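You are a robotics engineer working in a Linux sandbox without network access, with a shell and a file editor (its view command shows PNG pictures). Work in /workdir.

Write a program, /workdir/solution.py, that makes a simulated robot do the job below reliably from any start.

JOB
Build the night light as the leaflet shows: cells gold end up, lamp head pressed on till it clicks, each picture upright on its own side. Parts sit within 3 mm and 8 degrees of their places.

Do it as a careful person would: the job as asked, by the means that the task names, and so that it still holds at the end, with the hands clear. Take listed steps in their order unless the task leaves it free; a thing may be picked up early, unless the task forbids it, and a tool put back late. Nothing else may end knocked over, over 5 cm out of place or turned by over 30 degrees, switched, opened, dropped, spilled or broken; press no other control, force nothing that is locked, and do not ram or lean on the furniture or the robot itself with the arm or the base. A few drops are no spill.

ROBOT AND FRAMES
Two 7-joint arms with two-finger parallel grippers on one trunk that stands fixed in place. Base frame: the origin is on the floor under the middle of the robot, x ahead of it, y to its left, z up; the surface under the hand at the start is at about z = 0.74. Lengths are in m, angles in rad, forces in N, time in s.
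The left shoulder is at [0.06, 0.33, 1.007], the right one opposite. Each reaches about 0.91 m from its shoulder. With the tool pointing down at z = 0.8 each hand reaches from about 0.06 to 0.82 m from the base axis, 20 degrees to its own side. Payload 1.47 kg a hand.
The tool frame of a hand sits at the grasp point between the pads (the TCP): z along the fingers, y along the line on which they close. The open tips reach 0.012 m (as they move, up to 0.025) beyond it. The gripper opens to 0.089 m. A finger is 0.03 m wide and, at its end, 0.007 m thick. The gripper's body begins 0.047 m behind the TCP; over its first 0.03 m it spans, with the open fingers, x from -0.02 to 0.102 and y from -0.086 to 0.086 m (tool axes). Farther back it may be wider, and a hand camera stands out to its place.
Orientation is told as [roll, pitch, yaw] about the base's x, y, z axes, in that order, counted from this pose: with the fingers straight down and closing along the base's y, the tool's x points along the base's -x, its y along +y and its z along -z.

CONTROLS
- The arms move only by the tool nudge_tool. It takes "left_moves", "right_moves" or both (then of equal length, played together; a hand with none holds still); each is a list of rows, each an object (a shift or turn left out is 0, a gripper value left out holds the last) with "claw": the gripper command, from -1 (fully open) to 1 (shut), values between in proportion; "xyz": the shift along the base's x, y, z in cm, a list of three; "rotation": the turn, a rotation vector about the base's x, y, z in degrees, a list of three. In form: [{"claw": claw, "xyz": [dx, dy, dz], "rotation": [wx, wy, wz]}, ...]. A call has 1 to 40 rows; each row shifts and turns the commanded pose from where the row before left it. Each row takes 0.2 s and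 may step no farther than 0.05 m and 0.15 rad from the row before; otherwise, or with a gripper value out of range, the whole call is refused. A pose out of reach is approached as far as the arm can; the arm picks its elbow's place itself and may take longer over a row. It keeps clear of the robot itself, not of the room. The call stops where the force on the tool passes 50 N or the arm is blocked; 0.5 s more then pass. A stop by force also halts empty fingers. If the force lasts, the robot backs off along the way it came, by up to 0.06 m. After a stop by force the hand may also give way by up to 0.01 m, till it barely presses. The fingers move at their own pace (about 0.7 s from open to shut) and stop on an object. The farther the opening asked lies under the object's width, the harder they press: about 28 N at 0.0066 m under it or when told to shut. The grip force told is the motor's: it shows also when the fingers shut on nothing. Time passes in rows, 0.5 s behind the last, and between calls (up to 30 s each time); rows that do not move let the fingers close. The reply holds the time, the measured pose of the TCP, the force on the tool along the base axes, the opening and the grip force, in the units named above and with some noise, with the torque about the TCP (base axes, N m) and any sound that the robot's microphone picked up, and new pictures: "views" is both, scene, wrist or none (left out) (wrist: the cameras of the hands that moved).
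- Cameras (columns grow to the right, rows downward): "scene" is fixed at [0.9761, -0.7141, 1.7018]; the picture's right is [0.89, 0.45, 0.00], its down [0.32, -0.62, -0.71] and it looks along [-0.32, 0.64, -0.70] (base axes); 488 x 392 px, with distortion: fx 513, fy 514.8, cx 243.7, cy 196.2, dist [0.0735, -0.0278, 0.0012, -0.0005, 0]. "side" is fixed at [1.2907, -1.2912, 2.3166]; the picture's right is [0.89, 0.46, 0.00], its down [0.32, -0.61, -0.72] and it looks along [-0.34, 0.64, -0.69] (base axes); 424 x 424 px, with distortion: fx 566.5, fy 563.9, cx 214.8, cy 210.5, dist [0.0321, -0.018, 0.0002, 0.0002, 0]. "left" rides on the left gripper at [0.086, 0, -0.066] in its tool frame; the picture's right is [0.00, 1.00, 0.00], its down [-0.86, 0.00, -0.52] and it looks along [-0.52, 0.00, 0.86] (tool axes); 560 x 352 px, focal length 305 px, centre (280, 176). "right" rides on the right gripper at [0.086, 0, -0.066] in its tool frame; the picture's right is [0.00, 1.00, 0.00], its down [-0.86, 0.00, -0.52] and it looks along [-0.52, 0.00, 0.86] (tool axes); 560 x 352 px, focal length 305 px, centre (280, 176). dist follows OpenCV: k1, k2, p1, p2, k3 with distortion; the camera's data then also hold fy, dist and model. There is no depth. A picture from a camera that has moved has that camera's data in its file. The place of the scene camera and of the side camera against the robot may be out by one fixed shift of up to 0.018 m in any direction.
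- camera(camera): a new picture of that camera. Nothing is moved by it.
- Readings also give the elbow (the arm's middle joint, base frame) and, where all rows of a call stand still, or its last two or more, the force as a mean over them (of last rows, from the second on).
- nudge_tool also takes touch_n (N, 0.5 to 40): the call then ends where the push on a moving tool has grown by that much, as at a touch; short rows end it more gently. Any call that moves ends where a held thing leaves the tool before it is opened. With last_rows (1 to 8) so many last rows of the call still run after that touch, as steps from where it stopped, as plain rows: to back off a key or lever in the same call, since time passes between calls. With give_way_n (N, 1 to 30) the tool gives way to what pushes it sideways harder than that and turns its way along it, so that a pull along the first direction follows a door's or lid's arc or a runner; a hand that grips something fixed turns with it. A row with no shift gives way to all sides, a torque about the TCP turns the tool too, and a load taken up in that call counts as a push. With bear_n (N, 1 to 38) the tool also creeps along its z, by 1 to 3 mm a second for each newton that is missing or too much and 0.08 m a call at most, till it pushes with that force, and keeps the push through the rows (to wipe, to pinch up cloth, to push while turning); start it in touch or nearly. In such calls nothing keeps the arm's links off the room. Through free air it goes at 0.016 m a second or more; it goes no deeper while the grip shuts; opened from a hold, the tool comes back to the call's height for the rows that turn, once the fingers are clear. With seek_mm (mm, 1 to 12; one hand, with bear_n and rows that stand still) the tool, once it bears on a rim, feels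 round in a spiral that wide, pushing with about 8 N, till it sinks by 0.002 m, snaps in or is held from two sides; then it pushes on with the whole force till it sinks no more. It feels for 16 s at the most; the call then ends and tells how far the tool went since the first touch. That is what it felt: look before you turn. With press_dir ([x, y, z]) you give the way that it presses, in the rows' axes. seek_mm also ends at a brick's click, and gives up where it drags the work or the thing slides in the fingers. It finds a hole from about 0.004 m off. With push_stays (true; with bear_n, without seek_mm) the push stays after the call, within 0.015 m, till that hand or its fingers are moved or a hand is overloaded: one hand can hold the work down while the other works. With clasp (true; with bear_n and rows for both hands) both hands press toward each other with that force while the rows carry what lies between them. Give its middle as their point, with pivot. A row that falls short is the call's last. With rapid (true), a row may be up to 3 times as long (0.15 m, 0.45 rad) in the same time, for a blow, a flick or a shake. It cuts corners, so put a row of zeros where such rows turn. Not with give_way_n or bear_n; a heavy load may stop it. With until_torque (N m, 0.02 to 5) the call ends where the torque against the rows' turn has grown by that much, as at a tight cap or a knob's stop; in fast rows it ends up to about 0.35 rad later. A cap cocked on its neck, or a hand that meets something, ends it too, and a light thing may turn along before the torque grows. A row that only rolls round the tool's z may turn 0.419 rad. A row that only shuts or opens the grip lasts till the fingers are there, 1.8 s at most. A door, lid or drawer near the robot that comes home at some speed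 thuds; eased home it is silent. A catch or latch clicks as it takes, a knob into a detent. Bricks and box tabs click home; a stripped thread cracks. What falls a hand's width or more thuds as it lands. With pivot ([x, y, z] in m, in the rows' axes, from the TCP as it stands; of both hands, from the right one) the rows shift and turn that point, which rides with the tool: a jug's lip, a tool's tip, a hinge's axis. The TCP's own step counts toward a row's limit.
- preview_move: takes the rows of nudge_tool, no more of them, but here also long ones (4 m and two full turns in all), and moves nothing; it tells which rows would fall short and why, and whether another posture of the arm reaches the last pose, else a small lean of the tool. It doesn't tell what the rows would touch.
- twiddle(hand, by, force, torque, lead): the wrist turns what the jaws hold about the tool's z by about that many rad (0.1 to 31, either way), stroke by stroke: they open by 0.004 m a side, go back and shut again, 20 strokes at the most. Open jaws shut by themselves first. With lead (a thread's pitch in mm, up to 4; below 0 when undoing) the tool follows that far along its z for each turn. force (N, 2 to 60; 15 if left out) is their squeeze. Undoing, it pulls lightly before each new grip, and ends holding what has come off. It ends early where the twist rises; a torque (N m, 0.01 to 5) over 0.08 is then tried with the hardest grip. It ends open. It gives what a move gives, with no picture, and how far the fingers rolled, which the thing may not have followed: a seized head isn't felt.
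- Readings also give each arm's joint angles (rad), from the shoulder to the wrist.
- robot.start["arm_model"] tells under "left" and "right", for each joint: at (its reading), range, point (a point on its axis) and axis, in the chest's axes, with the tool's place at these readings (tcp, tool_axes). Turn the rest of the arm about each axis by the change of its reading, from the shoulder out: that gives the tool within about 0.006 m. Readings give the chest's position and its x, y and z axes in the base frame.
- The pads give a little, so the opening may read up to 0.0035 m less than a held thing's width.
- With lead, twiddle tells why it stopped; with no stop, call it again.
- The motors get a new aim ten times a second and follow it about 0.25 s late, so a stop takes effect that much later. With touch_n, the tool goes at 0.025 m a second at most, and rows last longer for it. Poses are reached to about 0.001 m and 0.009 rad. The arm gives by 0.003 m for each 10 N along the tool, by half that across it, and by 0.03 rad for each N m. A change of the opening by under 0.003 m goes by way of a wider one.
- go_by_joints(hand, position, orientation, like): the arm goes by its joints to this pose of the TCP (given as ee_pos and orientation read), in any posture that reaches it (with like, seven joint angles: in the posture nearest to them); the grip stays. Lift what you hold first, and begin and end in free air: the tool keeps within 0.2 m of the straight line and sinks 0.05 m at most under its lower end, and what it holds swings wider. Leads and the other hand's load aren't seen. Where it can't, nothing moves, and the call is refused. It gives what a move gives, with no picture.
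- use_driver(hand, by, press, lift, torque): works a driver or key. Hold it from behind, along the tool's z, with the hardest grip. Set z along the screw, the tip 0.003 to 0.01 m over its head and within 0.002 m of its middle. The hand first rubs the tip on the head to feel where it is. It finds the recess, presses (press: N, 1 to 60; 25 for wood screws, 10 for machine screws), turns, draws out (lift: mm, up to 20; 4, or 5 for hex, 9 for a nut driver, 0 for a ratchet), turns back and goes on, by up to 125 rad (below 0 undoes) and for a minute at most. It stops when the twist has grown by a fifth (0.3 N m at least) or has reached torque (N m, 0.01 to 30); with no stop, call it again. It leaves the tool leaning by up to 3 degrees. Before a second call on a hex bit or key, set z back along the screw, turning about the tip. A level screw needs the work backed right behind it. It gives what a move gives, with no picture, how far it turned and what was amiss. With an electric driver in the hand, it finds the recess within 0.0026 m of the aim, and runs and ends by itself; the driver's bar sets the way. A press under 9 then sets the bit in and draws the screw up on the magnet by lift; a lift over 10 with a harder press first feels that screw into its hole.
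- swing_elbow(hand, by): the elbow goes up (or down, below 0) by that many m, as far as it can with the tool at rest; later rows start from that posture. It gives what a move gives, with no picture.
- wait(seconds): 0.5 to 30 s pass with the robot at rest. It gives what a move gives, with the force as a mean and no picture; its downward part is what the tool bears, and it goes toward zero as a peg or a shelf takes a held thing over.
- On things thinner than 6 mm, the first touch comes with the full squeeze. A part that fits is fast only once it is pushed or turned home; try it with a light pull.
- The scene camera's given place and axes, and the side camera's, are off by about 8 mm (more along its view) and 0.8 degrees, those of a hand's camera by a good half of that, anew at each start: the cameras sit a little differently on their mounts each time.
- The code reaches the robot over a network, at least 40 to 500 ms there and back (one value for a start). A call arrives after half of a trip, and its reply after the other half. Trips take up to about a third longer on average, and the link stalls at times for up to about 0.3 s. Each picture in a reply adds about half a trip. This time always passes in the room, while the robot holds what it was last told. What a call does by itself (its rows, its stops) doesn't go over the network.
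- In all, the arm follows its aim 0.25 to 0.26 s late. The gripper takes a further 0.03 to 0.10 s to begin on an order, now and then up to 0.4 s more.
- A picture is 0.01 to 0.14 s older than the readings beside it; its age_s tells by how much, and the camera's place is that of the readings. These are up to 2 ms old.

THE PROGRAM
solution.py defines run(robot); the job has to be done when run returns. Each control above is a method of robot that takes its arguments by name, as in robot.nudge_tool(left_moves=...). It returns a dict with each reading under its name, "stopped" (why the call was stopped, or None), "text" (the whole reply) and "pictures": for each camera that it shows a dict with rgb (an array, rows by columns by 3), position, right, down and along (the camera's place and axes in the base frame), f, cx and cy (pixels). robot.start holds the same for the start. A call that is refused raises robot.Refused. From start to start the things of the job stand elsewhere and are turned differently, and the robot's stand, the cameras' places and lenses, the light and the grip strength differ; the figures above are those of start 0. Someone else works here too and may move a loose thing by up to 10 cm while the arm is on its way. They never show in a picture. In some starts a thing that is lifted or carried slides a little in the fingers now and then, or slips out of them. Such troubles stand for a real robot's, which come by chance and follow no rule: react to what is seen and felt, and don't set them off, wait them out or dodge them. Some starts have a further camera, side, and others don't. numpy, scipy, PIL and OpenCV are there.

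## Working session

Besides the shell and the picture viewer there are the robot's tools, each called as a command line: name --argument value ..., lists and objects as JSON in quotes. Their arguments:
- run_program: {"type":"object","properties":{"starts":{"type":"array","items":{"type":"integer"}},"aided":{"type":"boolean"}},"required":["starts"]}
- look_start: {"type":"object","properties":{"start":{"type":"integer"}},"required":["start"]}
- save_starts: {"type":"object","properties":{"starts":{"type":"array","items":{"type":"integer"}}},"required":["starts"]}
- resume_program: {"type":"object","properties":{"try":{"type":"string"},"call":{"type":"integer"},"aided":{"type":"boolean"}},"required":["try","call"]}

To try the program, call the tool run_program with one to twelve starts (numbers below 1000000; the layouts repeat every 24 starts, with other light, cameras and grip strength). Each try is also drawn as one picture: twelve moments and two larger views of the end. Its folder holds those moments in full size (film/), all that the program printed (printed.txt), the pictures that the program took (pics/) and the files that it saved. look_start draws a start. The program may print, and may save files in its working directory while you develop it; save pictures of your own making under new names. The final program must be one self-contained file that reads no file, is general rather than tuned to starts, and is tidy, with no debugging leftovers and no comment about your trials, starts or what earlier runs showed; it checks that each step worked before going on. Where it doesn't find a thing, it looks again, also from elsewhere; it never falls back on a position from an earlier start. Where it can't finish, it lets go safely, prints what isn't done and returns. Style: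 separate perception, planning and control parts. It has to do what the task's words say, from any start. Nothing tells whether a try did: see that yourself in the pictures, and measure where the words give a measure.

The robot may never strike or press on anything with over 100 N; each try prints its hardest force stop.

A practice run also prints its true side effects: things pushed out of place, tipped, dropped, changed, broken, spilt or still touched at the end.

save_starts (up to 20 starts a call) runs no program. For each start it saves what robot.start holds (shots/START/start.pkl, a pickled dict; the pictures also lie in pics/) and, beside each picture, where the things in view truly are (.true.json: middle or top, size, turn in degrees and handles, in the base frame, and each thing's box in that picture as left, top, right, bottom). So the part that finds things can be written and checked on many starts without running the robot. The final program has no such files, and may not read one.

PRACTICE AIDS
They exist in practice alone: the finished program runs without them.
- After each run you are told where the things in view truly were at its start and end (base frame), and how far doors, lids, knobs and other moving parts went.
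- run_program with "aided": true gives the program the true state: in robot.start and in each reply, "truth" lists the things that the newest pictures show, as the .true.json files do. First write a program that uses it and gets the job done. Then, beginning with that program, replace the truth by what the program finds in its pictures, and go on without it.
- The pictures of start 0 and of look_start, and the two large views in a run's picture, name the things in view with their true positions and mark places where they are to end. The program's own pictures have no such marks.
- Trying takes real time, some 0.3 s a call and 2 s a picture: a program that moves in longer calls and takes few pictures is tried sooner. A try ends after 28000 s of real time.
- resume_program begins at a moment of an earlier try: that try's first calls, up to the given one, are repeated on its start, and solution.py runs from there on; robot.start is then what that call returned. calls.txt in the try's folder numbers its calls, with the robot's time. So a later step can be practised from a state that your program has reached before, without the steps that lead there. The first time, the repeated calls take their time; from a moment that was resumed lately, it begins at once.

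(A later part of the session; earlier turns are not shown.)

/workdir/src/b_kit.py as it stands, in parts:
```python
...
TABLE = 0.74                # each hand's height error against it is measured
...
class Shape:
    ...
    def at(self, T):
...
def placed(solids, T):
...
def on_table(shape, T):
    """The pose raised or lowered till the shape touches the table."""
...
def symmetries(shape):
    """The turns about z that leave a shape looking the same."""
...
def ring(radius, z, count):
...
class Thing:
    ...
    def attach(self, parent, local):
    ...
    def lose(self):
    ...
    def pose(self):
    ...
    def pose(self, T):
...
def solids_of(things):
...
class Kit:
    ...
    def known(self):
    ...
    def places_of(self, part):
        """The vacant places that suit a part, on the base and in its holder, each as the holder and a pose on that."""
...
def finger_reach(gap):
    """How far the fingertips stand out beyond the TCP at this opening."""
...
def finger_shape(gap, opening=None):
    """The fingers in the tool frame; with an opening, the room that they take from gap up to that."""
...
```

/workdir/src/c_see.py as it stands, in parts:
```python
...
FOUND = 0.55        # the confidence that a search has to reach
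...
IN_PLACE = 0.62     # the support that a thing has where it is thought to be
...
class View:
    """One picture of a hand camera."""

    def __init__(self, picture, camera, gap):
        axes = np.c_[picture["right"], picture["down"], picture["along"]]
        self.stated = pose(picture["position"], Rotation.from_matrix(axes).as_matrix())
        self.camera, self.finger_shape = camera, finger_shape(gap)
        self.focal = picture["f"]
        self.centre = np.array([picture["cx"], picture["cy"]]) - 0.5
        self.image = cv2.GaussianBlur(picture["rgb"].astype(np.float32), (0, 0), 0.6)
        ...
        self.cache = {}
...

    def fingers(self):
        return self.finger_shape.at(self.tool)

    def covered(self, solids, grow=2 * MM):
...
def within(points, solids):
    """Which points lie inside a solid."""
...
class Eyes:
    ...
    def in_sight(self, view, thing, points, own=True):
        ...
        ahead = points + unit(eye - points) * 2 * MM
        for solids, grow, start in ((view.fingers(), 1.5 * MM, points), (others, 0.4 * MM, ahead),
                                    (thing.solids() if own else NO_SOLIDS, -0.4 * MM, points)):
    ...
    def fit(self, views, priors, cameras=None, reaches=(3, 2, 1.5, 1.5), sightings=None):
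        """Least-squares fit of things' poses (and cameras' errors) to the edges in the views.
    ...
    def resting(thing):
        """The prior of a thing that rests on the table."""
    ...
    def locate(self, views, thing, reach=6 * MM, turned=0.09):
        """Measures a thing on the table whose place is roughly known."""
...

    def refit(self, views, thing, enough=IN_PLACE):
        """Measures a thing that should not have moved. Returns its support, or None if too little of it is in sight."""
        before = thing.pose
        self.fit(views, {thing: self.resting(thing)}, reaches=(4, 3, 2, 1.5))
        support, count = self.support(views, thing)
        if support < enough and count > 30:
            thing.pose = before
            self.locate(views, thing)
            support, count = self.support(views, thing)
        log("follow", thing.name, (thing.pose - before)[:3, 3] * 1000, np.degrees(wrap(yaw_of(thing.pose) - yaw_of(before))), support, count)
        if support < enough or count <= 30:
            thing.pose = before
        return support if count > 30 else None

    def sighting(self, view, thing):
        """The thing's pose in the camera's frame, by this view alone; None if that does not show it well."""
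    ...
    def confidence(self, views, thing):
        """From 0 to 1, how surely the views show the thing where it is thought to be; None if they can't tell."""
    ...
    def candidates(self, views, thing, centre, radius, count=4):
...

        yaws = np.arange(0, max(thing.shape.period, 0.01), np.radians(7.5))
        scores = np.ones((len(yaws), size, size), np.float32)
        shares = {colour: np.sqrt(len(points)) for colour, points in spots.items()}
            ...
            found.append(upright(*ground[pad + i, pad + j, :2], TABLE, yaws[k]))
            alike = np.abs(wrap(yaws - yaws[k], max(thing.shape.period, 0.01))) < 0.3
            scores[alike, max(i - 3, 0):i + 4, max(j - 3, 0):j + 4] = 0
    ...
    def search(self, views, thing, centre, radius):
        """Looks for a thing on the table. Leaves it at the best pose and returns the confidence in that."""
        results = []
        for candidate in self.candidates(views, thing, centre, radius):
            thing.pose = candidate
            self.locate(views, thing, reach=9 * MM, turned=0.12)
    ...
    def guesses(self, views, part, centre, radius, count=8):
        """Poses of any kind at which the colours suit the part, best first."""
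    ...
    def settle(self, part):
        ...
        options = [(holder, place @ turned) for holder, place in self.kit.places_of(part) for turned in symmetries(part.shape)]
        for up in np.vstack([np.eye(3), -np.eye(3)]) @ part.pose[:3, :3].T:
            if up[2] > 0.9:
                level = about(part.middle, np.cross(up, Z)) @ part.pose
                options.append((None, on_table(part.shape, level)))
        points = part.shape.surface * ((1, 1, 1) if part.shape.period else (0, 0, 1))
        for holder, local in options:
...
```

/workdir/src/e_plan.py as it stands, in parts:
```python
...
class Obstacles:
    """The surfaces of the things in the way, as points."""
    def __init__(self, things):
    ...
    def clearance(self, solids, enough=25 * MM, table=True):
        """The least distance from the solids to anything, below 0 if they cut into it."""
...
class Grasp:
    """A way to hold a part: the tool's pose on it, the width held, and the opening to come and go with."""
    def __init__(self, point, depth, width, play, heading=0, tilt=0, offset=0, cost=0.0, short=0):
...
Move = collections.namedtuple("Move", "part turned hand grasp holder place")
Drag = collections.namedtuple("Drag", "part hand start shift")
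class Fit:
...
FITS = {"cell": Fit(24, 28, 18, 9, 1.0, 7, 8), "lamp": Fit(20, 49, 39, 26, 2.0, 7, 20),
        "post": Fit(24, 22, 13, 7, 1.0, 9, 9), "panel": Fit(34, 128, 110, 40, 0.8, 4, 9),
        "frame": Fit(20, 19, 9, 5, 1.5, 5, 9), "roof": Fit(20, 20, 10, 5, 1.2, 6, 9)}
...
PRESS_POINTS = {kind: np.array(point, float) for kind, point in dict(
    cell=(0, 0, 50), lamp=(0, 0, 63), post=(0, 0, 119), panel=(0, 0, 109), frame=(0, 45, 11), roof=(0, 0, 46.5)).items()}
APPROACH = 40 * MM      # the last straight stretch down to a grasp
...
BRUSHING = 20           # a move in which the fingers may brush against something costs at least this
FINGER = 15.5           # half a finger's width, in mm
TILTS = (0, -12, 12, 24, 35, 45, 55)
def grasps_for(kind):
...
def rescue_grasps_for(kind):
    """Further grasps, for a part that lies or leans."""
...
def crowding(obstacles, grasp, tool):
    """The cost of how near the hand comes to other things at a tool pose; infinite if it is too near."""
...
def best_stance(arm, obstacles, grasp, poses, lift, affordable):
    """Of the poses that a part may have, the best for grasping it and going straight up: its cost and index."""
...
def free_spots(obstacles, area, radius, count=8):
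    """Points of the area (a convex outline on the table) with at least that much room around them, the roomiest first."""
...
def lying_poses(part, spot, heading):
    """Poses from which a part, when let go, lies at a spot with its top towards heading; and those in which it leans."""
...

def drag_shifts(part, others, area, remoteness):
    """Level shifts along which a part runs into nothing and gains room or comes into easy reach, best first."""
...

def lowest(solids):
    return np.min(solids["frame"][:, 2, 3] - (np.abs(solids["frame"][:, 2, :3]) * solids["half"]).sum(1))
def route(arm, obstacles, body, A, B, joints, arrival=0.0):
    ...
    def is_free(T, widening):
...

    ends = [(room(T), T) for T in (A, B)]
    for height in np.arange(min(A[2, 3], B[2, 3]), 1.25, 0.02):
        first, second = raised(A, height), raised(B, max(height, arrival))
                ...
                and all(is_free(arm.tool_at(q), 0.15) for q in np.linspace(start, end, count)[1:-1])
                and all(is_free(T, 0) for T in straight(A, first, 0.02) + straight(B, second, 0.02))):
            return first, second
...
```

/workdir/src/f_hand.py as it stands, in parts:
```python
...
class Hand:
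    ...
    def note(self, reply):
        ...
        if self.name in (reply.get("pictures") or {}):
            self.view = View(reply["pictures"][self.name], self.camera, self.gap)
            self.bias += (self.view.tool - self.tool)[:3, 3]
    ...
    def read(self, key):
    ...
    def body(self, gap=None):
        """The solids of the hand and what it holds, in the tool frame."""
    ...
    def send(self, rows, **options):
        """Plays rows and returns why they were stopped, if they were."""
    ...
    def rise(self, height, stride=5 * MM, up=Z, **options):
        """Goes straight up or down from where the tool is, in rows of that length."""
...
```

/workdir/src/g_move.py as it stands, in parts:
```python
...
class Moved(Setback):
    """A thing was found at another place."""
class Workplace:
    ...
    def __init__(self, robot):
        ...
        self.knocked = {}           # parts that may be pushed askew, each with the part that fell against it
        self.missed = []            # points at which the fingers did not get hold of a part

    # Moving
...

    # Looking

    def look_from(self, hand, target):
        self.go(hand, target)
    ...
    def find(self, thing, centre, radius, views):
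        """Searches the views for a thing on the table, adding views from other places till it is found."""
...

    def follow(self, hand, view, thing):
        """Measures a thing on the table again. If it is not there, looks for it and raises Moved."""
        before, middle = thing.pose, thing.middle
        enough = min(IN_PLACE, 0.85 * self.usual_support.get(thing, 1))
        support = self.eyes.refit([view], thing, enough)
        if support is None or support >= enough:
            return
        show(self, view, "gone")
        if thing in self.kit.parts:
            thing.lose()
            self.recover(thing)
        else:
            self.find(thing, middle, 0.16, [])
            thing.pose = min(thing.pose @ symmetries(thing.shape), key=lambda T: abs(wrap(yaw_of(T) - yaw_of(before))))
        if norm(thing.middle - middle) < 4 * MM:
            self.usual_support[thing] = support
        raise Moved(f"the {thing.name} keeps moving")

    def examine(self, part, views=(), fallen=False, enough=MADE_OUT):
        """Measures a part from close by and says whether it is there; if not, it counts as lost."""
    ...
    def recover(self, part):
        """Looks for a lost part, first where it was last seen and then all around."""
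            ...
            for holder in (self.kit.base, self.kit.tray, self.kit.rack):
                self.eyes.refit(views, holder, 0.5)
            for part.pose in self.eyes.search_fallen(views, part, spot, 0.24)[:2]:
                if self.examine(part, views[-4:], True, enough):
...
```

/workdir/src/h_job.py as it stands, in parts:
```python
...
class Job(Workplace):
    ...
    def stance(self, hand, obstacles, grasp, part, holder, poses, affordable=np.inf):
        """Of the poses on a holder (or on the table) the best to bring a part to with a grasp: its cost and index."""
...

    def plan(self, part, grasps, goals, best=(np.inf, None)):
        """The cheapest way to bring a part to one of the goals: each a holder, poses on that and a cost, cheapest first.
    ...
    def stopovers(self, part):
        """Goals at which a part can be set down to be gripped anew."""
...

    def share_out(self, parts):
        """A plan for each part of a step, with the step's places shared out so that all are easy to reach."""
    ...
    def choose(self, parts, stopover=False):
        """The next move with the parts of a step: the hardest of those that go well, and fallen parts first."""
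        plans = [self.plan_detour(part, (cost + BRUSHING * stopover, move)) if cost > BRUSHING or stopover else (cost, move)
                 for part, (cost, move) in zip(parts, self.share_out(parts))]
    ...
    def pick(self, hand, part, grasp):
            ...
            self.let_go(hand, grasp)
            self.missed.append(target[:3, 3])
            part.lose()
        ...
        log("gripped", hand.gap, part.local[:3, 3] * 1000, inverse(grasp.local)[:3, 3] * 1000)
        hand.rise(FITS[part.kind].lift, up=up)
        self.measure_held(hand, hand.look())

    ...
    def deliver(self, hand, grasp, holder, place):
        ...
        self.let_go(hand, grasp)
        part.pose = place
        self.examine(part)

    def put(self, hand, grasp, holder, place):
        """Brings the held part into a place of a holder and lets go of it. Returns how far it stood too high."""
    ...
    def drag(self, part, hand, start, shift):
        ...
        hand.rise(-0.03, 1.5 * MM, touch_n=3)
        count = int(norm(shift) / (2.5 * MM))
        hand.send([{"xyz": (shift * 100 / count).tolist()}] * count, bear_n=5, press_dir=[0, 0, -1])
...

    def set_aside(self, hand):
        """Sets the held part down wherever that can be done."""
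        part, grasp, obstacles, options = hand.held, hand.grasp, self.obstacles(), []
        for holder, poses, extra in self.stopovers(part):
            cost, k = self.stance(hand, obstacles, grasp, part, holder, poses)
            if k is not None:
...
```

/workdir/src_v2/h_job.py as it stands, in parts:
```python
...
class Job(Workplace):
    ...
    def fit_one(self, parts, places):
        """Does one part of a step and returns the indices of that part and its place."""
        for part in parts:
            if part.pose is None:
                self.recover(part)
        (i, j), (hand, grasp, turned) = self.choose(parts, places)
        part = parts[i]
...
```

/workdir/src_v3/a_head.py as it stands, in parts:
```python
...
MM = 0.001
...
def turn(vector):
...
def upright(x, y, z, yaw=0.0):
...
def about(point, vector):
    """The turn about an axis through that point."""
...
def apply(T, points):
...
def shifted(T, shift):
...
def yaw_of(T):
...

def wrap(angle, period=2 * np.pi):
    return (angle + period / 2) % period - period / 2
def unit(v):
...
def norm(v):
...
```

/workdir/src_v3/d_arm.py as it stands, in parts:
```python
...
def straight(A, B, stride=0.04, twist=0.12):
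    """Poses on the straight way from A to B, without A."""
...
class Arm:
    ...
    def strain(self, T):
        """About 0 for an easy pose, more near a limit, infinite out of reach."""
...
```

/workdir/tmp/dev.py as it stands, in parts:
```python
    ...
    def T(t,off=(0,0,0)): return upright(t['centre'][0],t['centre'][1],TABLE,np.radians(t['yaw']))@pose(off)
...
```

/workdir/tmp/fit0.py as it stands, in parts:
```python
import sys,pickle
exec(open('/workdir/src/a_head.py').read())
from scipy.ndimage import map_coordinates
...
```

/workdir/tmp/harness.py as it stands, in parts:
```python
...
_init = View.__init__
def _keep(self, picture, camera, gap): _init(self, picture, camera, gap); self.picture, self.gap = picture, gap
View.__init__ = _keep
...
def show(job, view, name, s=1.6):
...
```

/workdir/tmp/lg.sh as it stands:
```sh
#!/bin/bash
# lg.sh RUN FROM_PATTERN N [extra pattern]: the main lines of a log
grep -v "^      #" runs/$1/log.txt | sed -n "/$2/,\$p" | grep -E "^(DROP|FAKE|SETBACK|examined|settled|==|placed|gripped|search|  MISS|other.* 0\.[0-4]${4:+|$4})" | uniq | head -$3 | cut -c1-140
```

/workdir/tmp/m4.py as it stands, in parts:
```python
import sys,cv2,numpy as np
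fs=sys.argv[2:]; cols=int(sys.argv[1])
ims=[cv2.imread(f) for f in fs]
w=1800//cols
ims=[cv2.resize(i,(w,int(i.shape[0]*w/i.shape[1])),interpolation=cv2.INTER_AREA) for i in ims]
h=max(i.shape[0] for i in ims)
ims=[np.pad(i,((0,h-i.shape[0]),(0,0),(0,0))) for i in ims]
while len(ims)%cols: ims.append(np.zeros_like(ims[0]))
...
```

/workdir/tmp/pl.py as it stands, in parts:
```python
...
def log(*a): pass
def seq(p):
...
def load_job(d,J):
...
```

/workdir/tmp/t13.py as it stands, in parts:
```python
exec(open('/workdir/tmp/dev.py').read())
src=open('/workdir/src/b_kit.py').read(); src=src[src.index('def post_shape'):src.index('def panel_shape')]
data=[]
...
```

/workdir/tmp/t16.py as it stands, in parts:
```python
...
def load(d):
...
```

```bash
cd /workdir; for s in 130 129; do echo "--- $s"; tmp/lg.sh 018_start$s "DROP" 400 | grep -v "^settled\|^gripped\|^other" | cut -c1-120 | head -38; done
```

```text
--- 130
DROP star panel 2 10 [0.6209 0.0105 0.9382]
SETBACK the star panel slipped out of the fingers
examined star panel 0.8918 [0.5406 0.0719 0.7989] [-0.3745  0.9272  0.002 ]
examined moon panel 0.928 [ 0.6275 -0.0323  0.8009] [-0.0175 -0.0121  0.9998]
== cloud panel left [  0. -12.   0.] 0.003 base [0.    0.047 0.02 ] [0. 0. 1.]
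DROP cloud panel 20 22 [0.536  0.1122 0.9555]
SETBACK the cloud panel slipped out of the fingers
examined cloud panel 0.8632 [0.5493 0.1906 0.7414] [-0.6172 -0.7865  0.021 ]
examined star panel 0.8007 [0.5447 0.0722 0.7976] [-0.5447  0.8384  0.019 ]
examined moon panel 0.9227 [ 0.6278 -0.0323  0.8007] [-0.0222 -0.0138  0.9997]
== drag cloud panel left [  0.  -0. 150.] [0.5651 0.1905 0.768 ] [0.03 0.   0.  ]
examined star panel 0.909 [0.5452 0.0721 0.7993] [-0.56    0.8285 -0.002 ]
examined cloud panel 0.8449 [0.58   0.1898 0.7413] [-0.6196 -0.7846  0.0215]
== star panel right [-180.  -70.  180.] 0.003 None [ 0.5617 -0.0613  0.7753] [-0.8959 -0.4443  0.    ]
examined star panel 0.9634 [0.5463 0.0736 0.799 ] [-0.5683  0.8228 -0.0025]
examined moon panel 0.9367 [ 0.6277 -0.0319  0.8005] [-0.0226 -0.0176  0.9996]
SETBACK the star panel keeps moving
== star panel right [-180.  -70.  180.] 0.003 None [ 0.5617 -0.0613  0.7753] [-0.8959 -0.4443  0.    ]
SETBACK the fingers missed the star panel
examined star panel 0.8675 [0.555  0.0952 0.7992] [-0.6825  0.7308  0.0004]
examined lamp 0.9059 [0.514  0.0871 0.8016] [0.0167 0.0215 0.9996]
examined post 0.7399 [0.4759 0.1415 0.8127] [0.0005 0.0009 1.    ]
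examined post 0.6467 [0.4584 0.0506 0.8127] [ 0.03   -0.0344  0.999 ]
examined post 0.4584 [0.5647 0.118  0.8141] [0.0656 0.1296 0.9894]
examined post 0.3873 [0.5453 0.0235 0.8051] [0.0093 0.0806 0.9967]
examined cloud panel 0.8391 [0.5802 0.2058 0.7412] [-0.6018 -0.7986  0.0031]
examined moon panel 0.9147 [ 0.6278 -0.0322  0.8006] [-0.0229 -0.0156  0.9996]
== star panel right [  0. -70.   0.] 0.003 None [ 0.5617 -0.0613  0.7753] [-0.8959 -0.4443  0.    ]
SETBACK the fingers missed the star panel
examined star panel 0.8512 [0.555  0.0953 0.7992] [-0.6808  0.7324  0.0007]
examined post 0.5706 [0.4574 0.0486 0.813 ] [ 0.0477 -0.0029  0.9989]
examined post 0.2102 [0.5645 0.1033 0.8087] [0.0627 0.0024 0.998 ]
examined post 0.3177 [0.546  0.0175 0.8052] [0.1177 0.0872 0.9892]
examined moon panel 0.9319 [ 0.6276 -0.0324  0.8008] [-0.0178 -0.0129  0.9998]
== star panel right [  0. -70.   0.] 0.003 None [ 0.5617 -0.0613  0.7753] [-0.8959 -0.4443  0.    ]
SETBACK the fingers missed the star panel
examined star panel 0.8621 [0.5551 0.0952 0.7994] [-0.68    0.7332  0.0018]
examined post 0.5656 [0.4571 0.0489 0.8128] [ 0.0522 -0.0062  0.9986]
--- 129
DROP cloud panel 2 7 [0.7263 0.0283 0.9523]
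SETBACK the cloud panel slipped out of the fingers
examined cloud panel 0.837 [0.6707 0.1359 0.7413] [-0.7716  0.6361  0.0068]
== star panel left [ 0. 24.  0.] 0.003 base [-0.047  0.     0.02 ] [0. 0. 1.]
DROP star panel 10 15 [0.6002 0.02   0.9484]
SETBACK the star panel slipped out of the fingers
examined star panel 0.8064 [ 0.5756 -0.0111  0.7991] [-0.9692 -0.2462 -0.0007]
examined post 0.7211 [ 0.6092 -0.0333  0.8138] [ 0.0189 -0.1082  0.9939]
== star panel left [  0. -20.   0.] 0.003 panel holder [0.    0.02  0.006] [0. 0. 1.]
placed 0.3586 0.9574 1
examined post 0.7178 [ 0.6089 -0.0345  0.815 ] [ 0.0176 -0.1261  0.9919]
== post left [ 0. -0. 90.] 0.018 base [ 0.047 -0.047  0.02 ] [0. 0. 1.]
placed -0.009995 0.7408 1
== star panel left [ 0. 24.  0.] 0.003 base [-0.047  0.     0.02 ] [0. 0. 1.]
placed 0.3512 1 1
== drag cloud panel left [  0.  20. 120.] [0.654  0.151  0.7718] [-0.026  0.015  0.   ]
examined cloud panel 0.8262 [0.6462 0.1511 0.7418] [-0.7715  0.6362 -0.0012]
== cloud panel left [ -0. -55.  90.] 0.084 base [0.    0.047 0.02 ] [0. 0. 1.]
placed -0.5052 1 1
== cat panel left [ 0. 24.  0.] 0.003 base [ 0.    -0.047  0.02 ] [0. 0. 1.]
DROP cat panel 4 8 [ 0.6545 -0.0202  0.9458]
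SETBACK the cat panel slipped out of the fingers
examined cat panel 0.8327 [ 0.6409 -0.0041  0.8056] [-0.9719  0.2064 -0.1136]
examined star panel 0.8821 [0.5617 0.0684 0.8147] [0.0047 0.0013 1.    ]
== moon panel right [-0. 12. 90.] 0.084 base [0.047 0.    0.02 ] [0. 0. 1.]
DROP moon panel 8 13 [ 0.6524 -0.0183  0.9364]
SETBACK the moon panel slipped out of the fingers
examined moon panel 0.9394 [ 0.5418 -0.0783  0.7499] [0.9973 0.0734 0.0058]
examined post 0.7636 [0.6663 0.0494 0.8135] [0.0034 0.0346 0.9994]
examined cat panel 0.3343 [0.6388 0.0071 0.8032] [-0.9638  0.2654  0.0254]
== drag moon panel left [  0.  -0. 150.] [ 0.5274 -0.0741  0.7763] [-0.029   0.0078  0.    ]
examined cat panel 0.3645 [0.6502 0.003  0.8118] [-0.9853  0.1655 -0.0423]
examined post 0.6898 [0.6659 0.0492 0.8131] [0.008  0.0415 0.9991]
examined cat panel 0.7333 [0.6542 0.0114 0.7927] [-0.9202 -0.0783  0.3835]
examined star panel 0.8136 [0.5618 0.0681 0.8148] [0.0055 0.0067 1.    ]
examined moon panel 0.8782 [ 0.5236 -0.0727  0.7412] [0.9876 0.1567 0.0065]
examined star panel 0.8447 [0.5618 0.0681 0.8147] [0.0012 0.0058 1.    ]
== post left [ 0. -0.  0.] 0.018 base [0.047 0.047 0.02 ] [0. 0. 1.]
```

```bash
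cd /workdir; awk '/^== star panel right \[-180/{n++} n==2' runs/018_start130/log.txt | grep -v "shown\|guess\|fallen" | head -12 | cut -c1-200; python3 tmp/m4.py 4 $(ls runs/018_start130/o*examined* | sed -n '1,3p;25,27p') $(ls runs/018_start129/o*examined* | sed -n '4,5p;23,26p')
```

```text
== star panel right [-180.  -70.  180.] 0.003 None [ 0.5617 -0.0613  0.7753] [-0.8959 -0.4443  0.    ]
      #333 r 1r [ 0.   0.  12.2]   -> [616.6 -20.4 918.3] F [-0.8  0.  -0.3] g 0.0886  t 820.5 
      #334 r 0r [0 0 0]  go_by_joints e[-0.2  0.2  0.5] q[0.48 0.26 0.02 1.99 0.7  0.63 0.86] -> [554.9  -2.5 919. ] F [-0.6  0.8  1.2] g 0.0886  t 824.3 
      #335 r 2r [  0.2  -0.2 -40.5]   -> [555.6  -2.4 878.5] F [ 0.6  0.3 -0.3] g 0.0886  t 825.4 
      #336 r 1r [0 0 0] (0.7079)  -> [555.5  -2.7 878.2] F [-0.5 -0.7 -0.1] g 0.0136  t 826.8 
      #337 r 1r [0. 0. 0.]  {'views': 'wrist'} -> [555.5  -2.7 878.3] F [-0.4 -1.2 -0.6] g 0.0136  t 827.6 
follow star panel [-2.34  2.76 -0.  ] -0.6686 0.5201 90
      #338 r 1r [-2.1  2.5 -0.3]   -> [553.5  -0.3 878.7] F [ 0.1 -1.5  0.4] g 0.0136  t 828.9 
      #339 r 9r [ 13.8   9.6 -37. ]  {'touch_n': 4} -> [565.7   8.  844.7] F [-0.2 -1.9  0.6] g 0.0136 stopped in row 9 (right hand): the force on the tool changed by as muc t 831.5 
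      #340 r 1r [ 1.3  1.2 -3.2]   -> [567.2   9.2 842.1] F [-1.5 -2.9  0.8] g 0.0136  t 832.4 
      #341 r 1r [0 0 0] (1)  -> [567.4  10.3 841.3] F [-0.1 -2.1  0.9] g 0.0001  t 833.6 
      #342 r 1r [0 0 0] (0.7079)  -> [567.3  10.3 841.3] F [-0.2 -0.2  0.1] g 0.0127  t 834.6 
```

View /workdir/tmp/m.png

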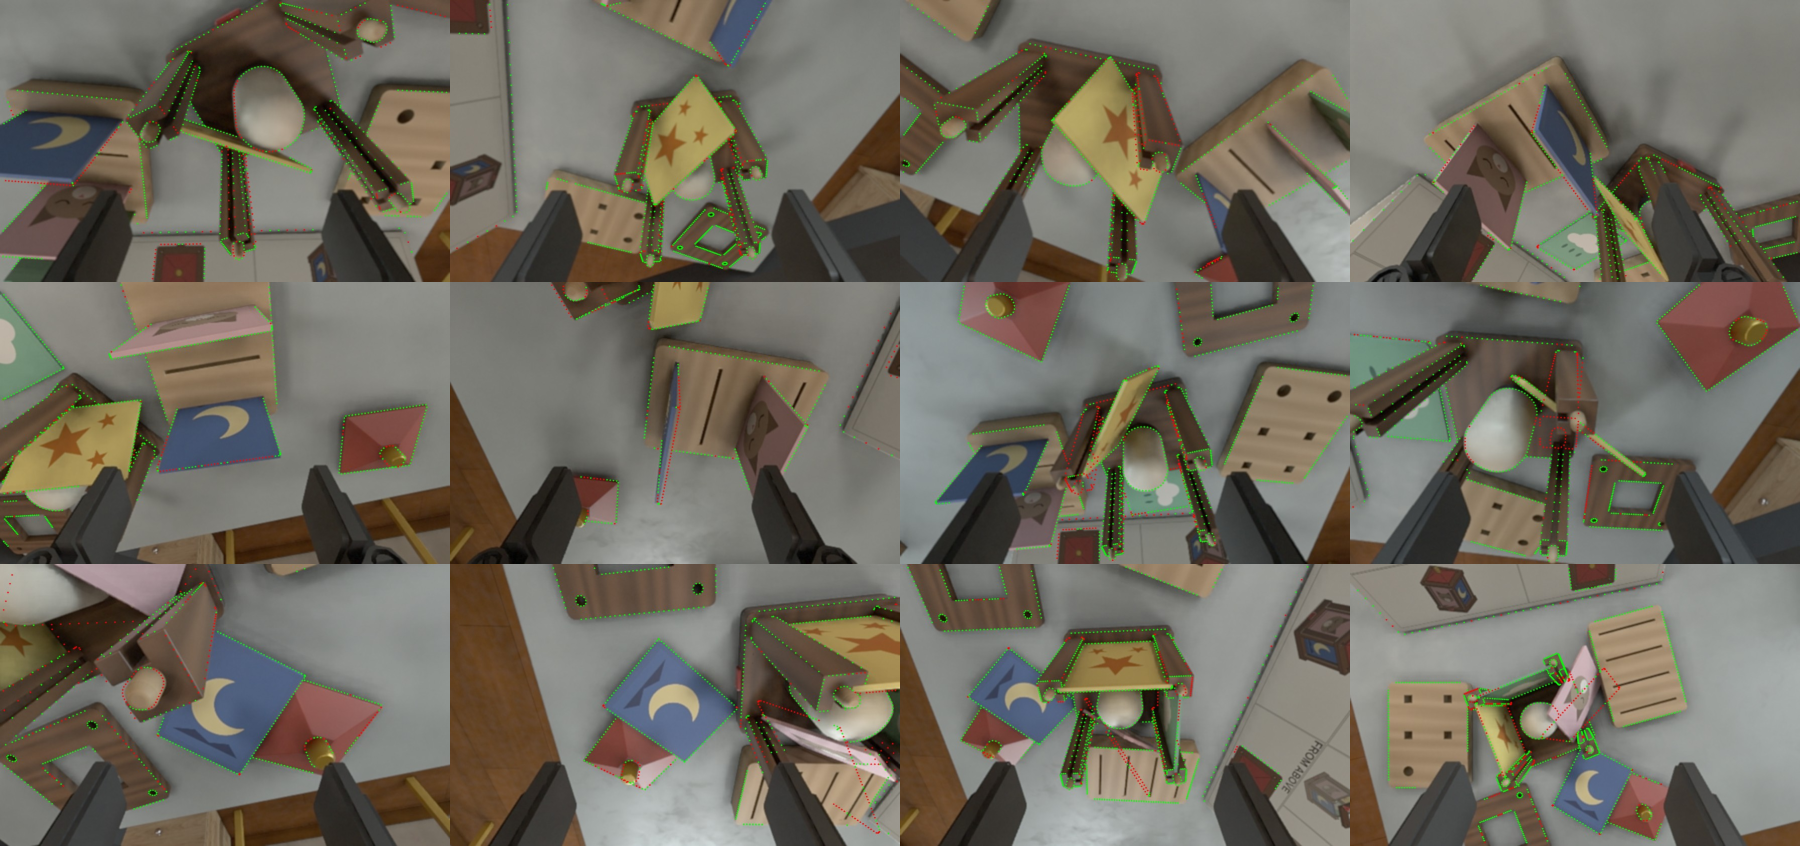

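```bash
cd /workdir; python3 - <<'E'
def sub(f,a,b,n=1):
    s=open(f).read(); assert s.count(a)>=1,(f,a); open(f,'w').write(s.replace(a,b,n))
def between(f,a,b,new):
    s=open(f).read(); i=s.index(a); j=s.index(b,i); open(f,'w').write(s[:i]+new+s[j:])
K='src/b_kit.py'; C='src/c_see.py'; P='src/e_plan.py'; H='src/f_hand.py'; G='src/g_move.py'; J='src/h_job.py'
# views know what the hand held
sub(C,"    def __init__(self, picture, camera, gap):\n","    def __init__(self, picture, camera, gap, load=()):\n")
sub(C,"        self.camera, self.finger_shape = camera, finger_shape(gap)\n",
"        self.camera, self.finger_shape = camera, finger_shape(gap)\n        self.load = {part: part.shape.at(part.local) for part in load}\n")
sub(C,'''    def fingers(self):
        return self.finger_shape.at(self.tool)
''','''    def fingers(self, but=None):
        """The solids of the fingers and of what they held."""
        held = [solids for part, solids in self.load.items() if part is not but]
        return placed(np.concatenate([self.finger_shape.solids] + held), self.tool)
''')
sub(C,"((view.fingers(), 1.5 * MM, points)","((view.fingers(but=thing), 1.5 * MM, points)")
sub(H,"View(reply[\"pictures\"][self.name], self.camera, self.gap)","View(reply[\"pictures\"][self.name], self.camera, self.gap, self.mount.children)")
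sub('tmp/harness.py',"def _keep(self, picture, camera, gap): _init(self, picture, camera, gap);","def _keep(self, picture, camera, gap, load=()): _init(self, picture, camera, gap, load);")
# search about the former heading
sub(C,'''        yaws = np.arange(0, max(thing.shape.period, 0.01), np.radians(7.5))
''','''        period = max(thing.shape.period, 0.01)
        yaws = np.arange(-period / 2, period / 2, np.radians(7.5)) + (0 if thing.pose is None else yaw_of(thing.pose))
''')
sub(C,"np.abs(wrap(yaws - yaws[k], max(thing.shape.period, 0.01))) < 0.3","np.abs(wrap(yaws - yaws[k], period)) < 0.3")
between(C,'    def refit(self','    def sighting(','''    def refit(self, views, thing, enough=IN_PLACE):
        """Measures a thing that should not have moved. Returns its support, or None if too little of it is in sight."""
        before = thing.pose
        self.fit(views, {thing: self.resting(thing)}, reaches=(4, 3, 2, 1.5))
        support, count = self.support(views, thing)
        if support < enough and count > 30:
            thing.pose = before
            self.locate(views, thing)
            support, count = self.support(views, thing)
        log("follow", thing.name, (thing.pose - before)[:3, 3] * 1000, np.degrees(wrap(yaw_of(thing.pose) - yaw_of(before))), support, count)
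        if support < enough or count <= 30:
            thing.pose = before
        return support if count > 30 else None

''')
sub(C,'''        results = []
        for part.pose in self.guesses(views, part, centre, radius):
''','''        results, likely = [], []
        for part.pose in [part.last_seen] + [holder.pose @ T for holder, T in self.kit.places_of(part)]:
            if (self.confidence(views, part) or 0) > FOUND:
                likely.append(part.pose)
        part.attach(None, None)
        for part.pose in likely[:2] + self.guesses(views, part, centre, radius):
''')
between(G,'    def follow(self','    def examine(','''    def follow(self, hand, view, thing):
        """Measures a thing on the table again. If it is not there, looks for it and raises Moved."""
        middle, support = thing.middle, self.eyes.refit([view], thing)
        if support is None or support >= min(IN_PLACE, 0.85 * self.usual_support.get(thing, 1)):
            return
        show(self, view, "gone")
        if thing in self.kit.parts:
            thing.lose()
            self.recover(thing)
        else:
            self.find(thing, middle, 0.16, [])
        if norm(thing.middle - middle) < 4 * MM:
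            self.usual_support[thing] = support
        raise Moved(f"the {thing.name} keeps moving")

''')
sub(G,'''                self.eyes.refit(views, holder, 0.5)
''','''                if (self.eyes.refit(views, holder, 0.5) or 1) < 0.5:
                    with contextlib.suppress(Setback):
                        self.find(holder, holder.middle, 0.16, views)
''')
sub(G,'''        self.missed = []            # points at which the fingers did not get hold of a part
''','''        self.tried = []             # points at which a part was missed, pressed on or laid down
''')
sub(G,'''    # Looking

''','''    def times_tried(self, point):
        return sum(norm(point - other) < 0.02 for other in self.tried)

    # Looking

''')
s=open(G).read(); a=s.index('    def times_tried'); b=s.index('    # Looking'); open(G,'w').write(s[:a]+s[b:])
# route: a start that touches something leaves it straight up
sub(P,'''                and all(is_free(T, 0) for T in straight(A, first, 0.02) + straight(B, second, 0.02))):''',
'''                and all(is_free(T, 0) for T in straight(A, first, 0.02) * (not touching) + straight(B, second, 0.02))):''')
sub(P,'''    ends = [(room(T), T) for T in (A, B)]
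''','''    ends, touching = [(room(T), T) for T in (A, B)], room(A) < 2 * MM
''')
between(P,'def drag_shifts(','def lowest(','''def drag_shifts(part, others, area):
    """Level shifts along which a part runs into nothing, each with the room that it then has."""
    surface, solids = apply(part.pose, part.shape.surface), solids_of(others)
    around, buried = cKDTree(Obstacles(others).points[:, :2]), within(surface, solids).sum()
    shifts = [0 * Z]
    for direction in ring(1, 0, 24):
        for steps in range(1, 17):
            shift = direction * steps * 10 * MM
            outside = cv2.pointPolygonTest(area, tuple((part.middle + shift)[:2]), True) < 0.02
            if within(surface + shift, solids).sum() > buried + 3 or outside and direction[:2] @ (area.mean(0) - part.middle[:2]) < 0:
                break
            shifts += [shift] * (steps % 2 == 0)
    return [(shift, np.minimum(around.query((surface + shift)[:, :2])[0], 0.05).mean()) for shift in shifts]


''')
between(J,'    def plan(self, part','    def share_out(','''    def times_tried(self, point):
        return sum(norm(point - other) < 0.02 for other in self.tried)

    def remoteness(self, point):
        """How far a point is from where the nearer arm works best."""
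        return abs(min(norm((point - hand.arm.shoulder)[:2]) for hand in self.hands) - 0.53)

    def plan(self, part, grasps, goals, best=(np.inf, None)):
        """The cheapest way to bring a part to one of the goals, each a holder, poses on that and a cost.

        Returns the cost and a Move, or best if none is cheaper.
        """
        obstacles, turns = self.obstacles(part), symmetries(part.shape)
        for grasp, hand in itertools.product(sorted(grasps, key=lambda grasp: grasp.cost), self.hands):
            cost = grasp.cost + 0.08 * (hand is not self.active)
            pick, k = best_stance(hand.arm, obstacles, grasp, part.pose @ turns, APPROACH, best[0] - cost)
            if k is None:
                continue
            cost += pick * (1 + self.times_tried((part.pose @ turns[k] @ grasp.local)[:3, 3]))
            for holder, poses, extra in goals:
                if cost + extra < best[0]:
                    put, n = self.stance(hand, obstacles, grasp, part, holder, poses, best[0] - cost - extra)
                    if cost + put + extra < best[0]:
                        best = cost + put + extra, Move(part, turns[k], hand, grasp, holder, poses[n])
        return best

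    def plan_fitting(self, part, place):
        goals = [(self.kit.base, place @ symmetries(part.shape), 0)]
        best = self.plan(part, grasps_for(part.kind), goals)
        if best[0] > BRUSHING and part.parent is None and part.kind in ("post", "panel", "frame"):
            return self.plan(part, rescue_grasps_for(part.kind), goals, best)
        return best

    def holder_goals(self, part, holders):
        """The vacant places of a part in those holders, as goals."""
        goals = []
        for holder in holders:
            places = [T @ symmetries(part.shape) for owner, T in self.kit.places_of(part)
                      if owner is holder and (part.parent is not holder or norm((T - part.local)[:3, 3]) > MM)]
            goals += [(holder, np.concatenate(places), 0.5 * (holder is not self.kit.base))] if places else []
        return goals

    def outlook(self, part):
        """A function that tells, for poses of a part on the table, what it costs to get it from there into a holder."""
        obstacles, ways = self.obstacles(part), []
        goals = self.holder_goals(part, (self.kit.base, self.kit.tray, self.kit.rack))
        for grasp, hand in itertools.product(grasps_for(part.kind) + rescue_grasps_for(part.kind), self.hands):
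            costs = [self.stance(hand, obstacles, grasp, part, holder, poses, NO_OUTLOOK - grasp.cost)[0] + extra
                     for holder, poses, extra in goals]
            ways.append((grasp.cost + min(costs, default=np.inf), hand, grasp))

        def cost_from(poses):
            best = NO_OUTLOOK
            for cost, hand, grasp in sorted(ways, key=lambda way: way[0]):
                if cost < best:
                    best = min(best, cost + best_stance(hand.arm, obstacles, grasp, poses, APPROACH, best - cost)[0])
            return best

        return cost_from

    def table_goals(self, part, outlook):
        """Poses on the table at which a part can be set down to be gripped anew, as goals."""
        shape, obstacles, goals = part.shape, self.obstacles(part), []
        if part.kind not in ("post", "panel"):
            yaws = np.array([upright(0, 0, 0, yaw) for yaw in np.arange(24) * np.pi / 12])
            for spot in free_spots(obstacles, self.area, norm(shape.surface[:, :2]).max() + 0.02):
                cost = outlook(shifted(yaws, spot)) + 2 * self.remoteness(spot) + self.times_tried(spot)
                goals.append((None, shifted(yaws, spot), cost))
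                if part.kind == "roof":     # let go at this slant, it drops on its foot
                    slanted = on_table(shape, pose(rotation=turn(Y * np.radians(55))) @ pose(-shape.middle))
                    goals.append((None, shifted(yaws @ slanted, spot * (1, 1, 0)), cost + 3))
        for spot in free_spots(obstacles, self.area, 0.04) if part.kind not in ("frame", "roof") else ():
            for heading in np.arange(12) * np.pi / 6:
                flat, tipped = lying_poses(part, spot, heading)
                room = obstacles.clearance(shape.at(flat[0]), 0.04, table=False)
                if room > 0.012:
                    cost = 1 + outlook(flat) + 4 * self.remoteness(spot) + (0.04 - room) / 0.02 + 2 * self.times_tried(spot)
                    goals += [(None, flat, cost)] + [(None, tipped, cost + 2)] * bool(len(tipped))
        return sorted(goals, key=lambda goal: goal[2])

    def plan_stroke(self, part, obstacles, point, shift):
        """The Drag with which shut fingers, pressed on a point of a part, go by that shift; None if no hand can."""
        poses = np.array([upright(*point, yaw) for yaw in np.arange(12) * np.pi / 6])
        for tilt, hand in itertools.product((0, 20, 40), self.hands):
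            grasp = Grasp((0, 0, FINGER * np.sin(np.radians(tilt))), 0, 0, 0, 0, tilt)
            for start in poses @ grasp.local:
                stroke = np.array([shifted(start, shift * share) for share in (0, 1, 0.5, 0.25, 0.75)])
                if hand.arm.strain(shifted(stroke, Z * 0.02)).max() < 2 and all(crowding(obstacles, grasp, T) < 3 for T in stroke):
                    return Drag(part, hand, start, shift)
        return None

    def plan_drag(self, part, outlook):
        """A Drag that brings a lying part to where it can be gripped, or at least towards more room; or None."""
        obstacles, surface, middle = self.obstacles(part), apply(part.pose, part.shape.surface), part.middle
        if part.parent or np.ptp(surface[:, 2]) > 75 * MM:
            return None
        lying = on_table(part.shape, levelled(part.pose, part.shape.middle)) @ symmetries(part.shape)
        options = [(outlook(shifted(lying, shift)) + 25 * self.remoteness(middle + shift) - 100 * room, shift)
                   for shift, room in drag_shifts(part, [thing for thing in self.kit.known() if thing is not part], self.area)]
        for cost, shift in sorted(options, key=lambda option: option[0])[:20]:
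            for ahead, aside in ((15, 0), (0, 0), (35, 0), (20, 25), (20, -25), (-20, 0)) * bool(cost < options[0][0] - 0.2):
                point = middle + (ahead * unit(shift) + aside * np.cross(Z, unit(shift))) * MM
                under = surface[norm((surface - point)[:, :2]) < 6 * MM]
                drag = len(under) and self.plan_stroke(part, obstacles, np.r_[point[:2], under[:, 2].max()], shift)
                if drag:
                    return drag
        return None

    def plan_righting(self, part):
        """For a part that stands askew in its place on the base, the Drag that draws its top back; else None."""
        top = PRESS_POINTS[part.kind] * MM
        for holder, place in self.kit.places_of(part):
            seated, point = holder.pose @ place, apply(part.pose, top)
            near = norm((seated - part.pose)[:3, 3]) < 5 * MM and norm(apply(seated, top) - point) < 18 * MM
            if holder is self.kit.base and near and self.times_tried(point) < 2:
                return self.plan_stroke(part, self.obstacles(part), point, (apply(seated, top) - point) * (1, 1, 0))
        return None

    def plan_detour(self, part, best):
        """For a part that can't well be fitted from where it is: a stopover, or else a drag, or else best."""
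        grasps = grasps_for(part.kind) + rescue_grasps_for(part.kind)
        best = self.plan(part, grasps, self.holder_goals(part, (self.kit.tray, self.kit.rack)), best)
        if best[0] < BRUSHING:
            return best
        outlook = self.outlook(part)
        best = self.plan(part, grasps, self.table_goals(part, outlook), best)
        drag = self.plan_drag(part, outlook) if best[0] > BRUSHING else None
        return (BRUSHING, drag) if drag else best

''')
sub(J,'''        plans = [self.plan_detour(part, (cost + BRUSHING * stopover''','''        for part in parts:
            if not stopover and (drag := self.plan_righting(part)):
                return drag
        plans = [self.plan_detour(part, (cost + BRUSHING * stopover''')
sub(J,"self.missed.append(target[:3, 3])","self.tried.append(target[:3, 3])")
sub(J,'''        hand.rise(FITS[part.kind].lift, up=up)
''','''        obstacles, body = self.obstacles(), hand.body()
        lifts = [lift for lift in np.arange(FITS[part.kind].lift, 0.13, 0.015) if hand.arm.strain(shifted(target, up * lift)) < 3]
        free = (lift for lift in lifts if obstacles.clearance(placed(body, shifted(target, up * lift)), table=False) > 3 * MM)
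        hand.rise(next(free, FITS[part.kind].lift), up=up)
''')
sub(J,'''        part.pose = place
        self.examine(part)
''','''        part.pose = place
        self.tried.append(np.r_[part.middle[:2], TABLE])
        self.examine(part)
''')
between(J,'''        count = int(norm(shift) / (2.5 * MM))''','    def set_aside(','''        count = int(norm(shift) / (2.5 * MM)) + 1
        hand.send([{"xyz": (shift * 100 / count).tolist()}] * count, bear_n=4, press_dir=[0, 0, -1])
        hand.rise(0.03)
        self.tried.append(apply(start, Z * finger_reach(0)))
        part.pose = shifted(part.pose, shift * min(norm(shift) / 0.03, 1))
        self.examine(part)

''')
sub(J,"        for holder, poses, extra in self.stopovers(part):\n","""        goals = self.holder_goals(part, (self.kit.tray, self.kit.rack)) + self.table_goals(part, self.outlook(part))
        for holder, poses, extra in goals:
""")
sub(P,"FINGER = 15.5 ","NO_OUTLOOK = 8          # the cost of a stopover from which no single move leads on\nFINGER = 15.5 ")
sub('src/a_head.py','''def wrap(angle''','''def levelled(T, point):
    """The pose turned about a point of its own till its most upright axis is vertical."""
    up = max(np.vstack([T[:3, :3].T, -T[:3, :3].T]), key=lambda axis: axis[2])
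    return about(apply(T, point), unit(np.cross(up, Z)) * np.arccos(min(up[2], 1))) @ T


def wrap(angle''')
sub(C,'''        for up in np.vstack([np.eye(3), -np.eye(3)]) @ part.pose[:3, :3].T:
            if up[2] > 0.9:
                level = about(part.middle, np.cross(up, Z)) @ part.pose
                options.append((None, on_table(part.shape, level)))
''','''        options.append((None, on_table(part.shape, levelled(part.pose, part.shape.middle))))
''')
E
cat > tmp/bench.py <<'E'
"""multi-step planning on all recorded drop states: bench.py KIND [i mod n] [filter]"""
exec(open('/workdir/tmp/pl.py').read().split("if __name__")[0])
def cases(kind):
    for d in sorted(os.listdir('/workdir/runs')):
        if d<'014' or not os.path.exists(f'/workdir/runs/{d}/jobs.seq'): continue
        JS=seq(f'/workdir/runs/{d}/jobs.seq'); done=set()
        for A,B in zip(JS,JS[1:]):
            for k,(a,b) in enumerate(zip(A['things'],B['things'])):
                if k>3 and a[1] is None and b[1] is not None and b[2] is None and kind in b[0] and k not in done and A['area'] is not None:
                    done.add(k); yield d,B,k
def solve(d,J,k):
    job=load_job(d,J); part=job.kit.things[k]; t0=time.time(); out=[]
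    for t in job.kit.parts:
        if t is not part and t.parent is None and t.pose is not None and t.kind in('panel','post'):
            near=[(h,T) for h,T in job.kit.places_of(t) if norm((h.pose@T-t.pose)[:3,3])<.006]
            if near: t.attach(*min(near,key=lambda o:np.abs(o[0].pose@o[1]-t.pose).sum()))
    head=f"{d}:{J['call']} {part.name} {part.middle} z{part.pose[:3,2].round(1)} y{abs(part.pose[2,1]):.2f}"
    for _ in range(8):
        costs=[]; globals()['log']=lambda *a: costs.append(a[1]) if a[0]=='cost' else 0
        try: m=job.choose([part])
        except Setback as e: out.append('STUCK'); break
        if isinstance(m,Drag):
            out.append(f'drag{(m.shift[:2]*1000).round()}'); T=shifted(part.pose,m.shift); F=on_table(part.shape,levelled(T,part.shape.middle))
            job.tried.append(apply(m.start,Z*.025))
            part.pose=F if within(apply(F,part.shape.surface),solids_of(t for t in job.kit.known() if t is not part)).sum()<10 else T
        else:
            out.append(f"{'table' if m.holder is None else m.holder.name.split()[0]}:{costs[-1]:.0f}")
            if m.holder: part.attach(m.holder,m.place)
            else:
                part.pose=m.place; job.tried.append(np.r_[part.middle[:2],TABLE])
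                if part.kind=='panel' and abs(m.place[2,1])<.9:
                    up=m.place[:3,1]*np.sign(m.place[2,1]); low=apply(m.place,part.shape.surface); low=low[low[:,2]<TABLE+.002].mean(0)
                    part.pose=on_table(part.shape,about(low,unit(np.cross(up,Z))*np.arccos(up[2]))@m.place)
                if part.kind=='roof': part.pose=upright(*part.middle[:2],TABLE,0)
            if m.holder is job.kit.base: break
    else: out.append('LOOP')
    print(head,'|',' '.join(out),'%.0fs'%(time.time()-t0),flush=True)
if __name__=='__main__':
    i,n=map(int,sys.argv[2:4]) if len(sys.argv)>3 else (0,1)
    for j,c in enumerate(cases(sys.argv[1])):
        if j%n==i and (len(sys.argv)<5 or any(f in f"{c[0]}:{c[1]['call']}" for f in sys.argv[4:])): solve(*c)
E
export OMP_NUM_THREADS=1; (timeout 560 python3 tmp/bench.py panel 0 2 > tmp/o1.txt 2>&1 &); timeout 560 python3 tmp/bench.py panel 1 2 > tmp/o2.txt 2>&1; sleep 10; cat tmp/o1.txt tmp/o2.txt | sort | cut -c1-200
```

```text
015_start120:366 moon panel [ 0.592 -0.018  0.801] z[-1.   0.2 -0. ] y0.24 | table:10 base:2 95s
015_start121:303 cat panel [ 0.592 -0.048  0.802] z[ 0.6 -0.6  0.6] y0.30 | base:2 6s
015_start123:242 cloud panel [0.684 0.05  0.788] z[ 0.4 -0.9  0.3] y0.58 | panel:4 base:1 15s
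015_start125:287 star panel [0.607 0.021 0.793] z[-1.  -0.   0.3] y0.33 | base:3 6s
016_start120:339 moon panel [ 0.591 -0.018  0.801] z[-1.   0.2 -0. ] y0.24 | table:10 base:2 89s
016_start121:233 cat panel [ 0.562 -0.069  0.761] z[ 0.7 -0.6  0.4] y0.93 | table:9 base:3 77s
016_start123:189 cloud panel [0.684 0.101 0.742] z[ 0.8  0.6 -0. ] y1.00 | table:6 base:2 64s
016_start124:216 cloud panel [ 0.68  -0.031  0.809] z[ 0.8 -0.5 -0. ] y0.36 | table:10 base:2 93s
016_start125:269 star panel [0.608 0.021 0.793] z[-1.  -0.   0.3] y0.32 | base:3 6s
016_start128:216 cloud panel [ 0.744 -0.042  0.764] z[ 1.  -0.   0.3] y0.94 | drag[ 0. 60.] table:6 base:2 140s
018_start129:218 cloud panel [0.671 0.136 0.742] z[-0.8  0.6  0. ] y1.00 | drag[-14.  14.] base:3 52s
018_start129:253 star panel [ 0.576 -0.011  0.799] z[-1.  -0.2 -0. ] y0.44 | base:1 5s
018_start129:413 cat panel [ 0.641 -0.004  0.806] z[-1.   0.2 -0.1] y0.39 | table:18 table:17 table:19 drag[-139.  -80.] table:18 base:6 187s
018_start129:459 moon panel [ 0.542 -0.078  0.75 ] z[1.  0.1 0. ] y0.98 | drag[-17.  10.] table:39 base:3 85s
```

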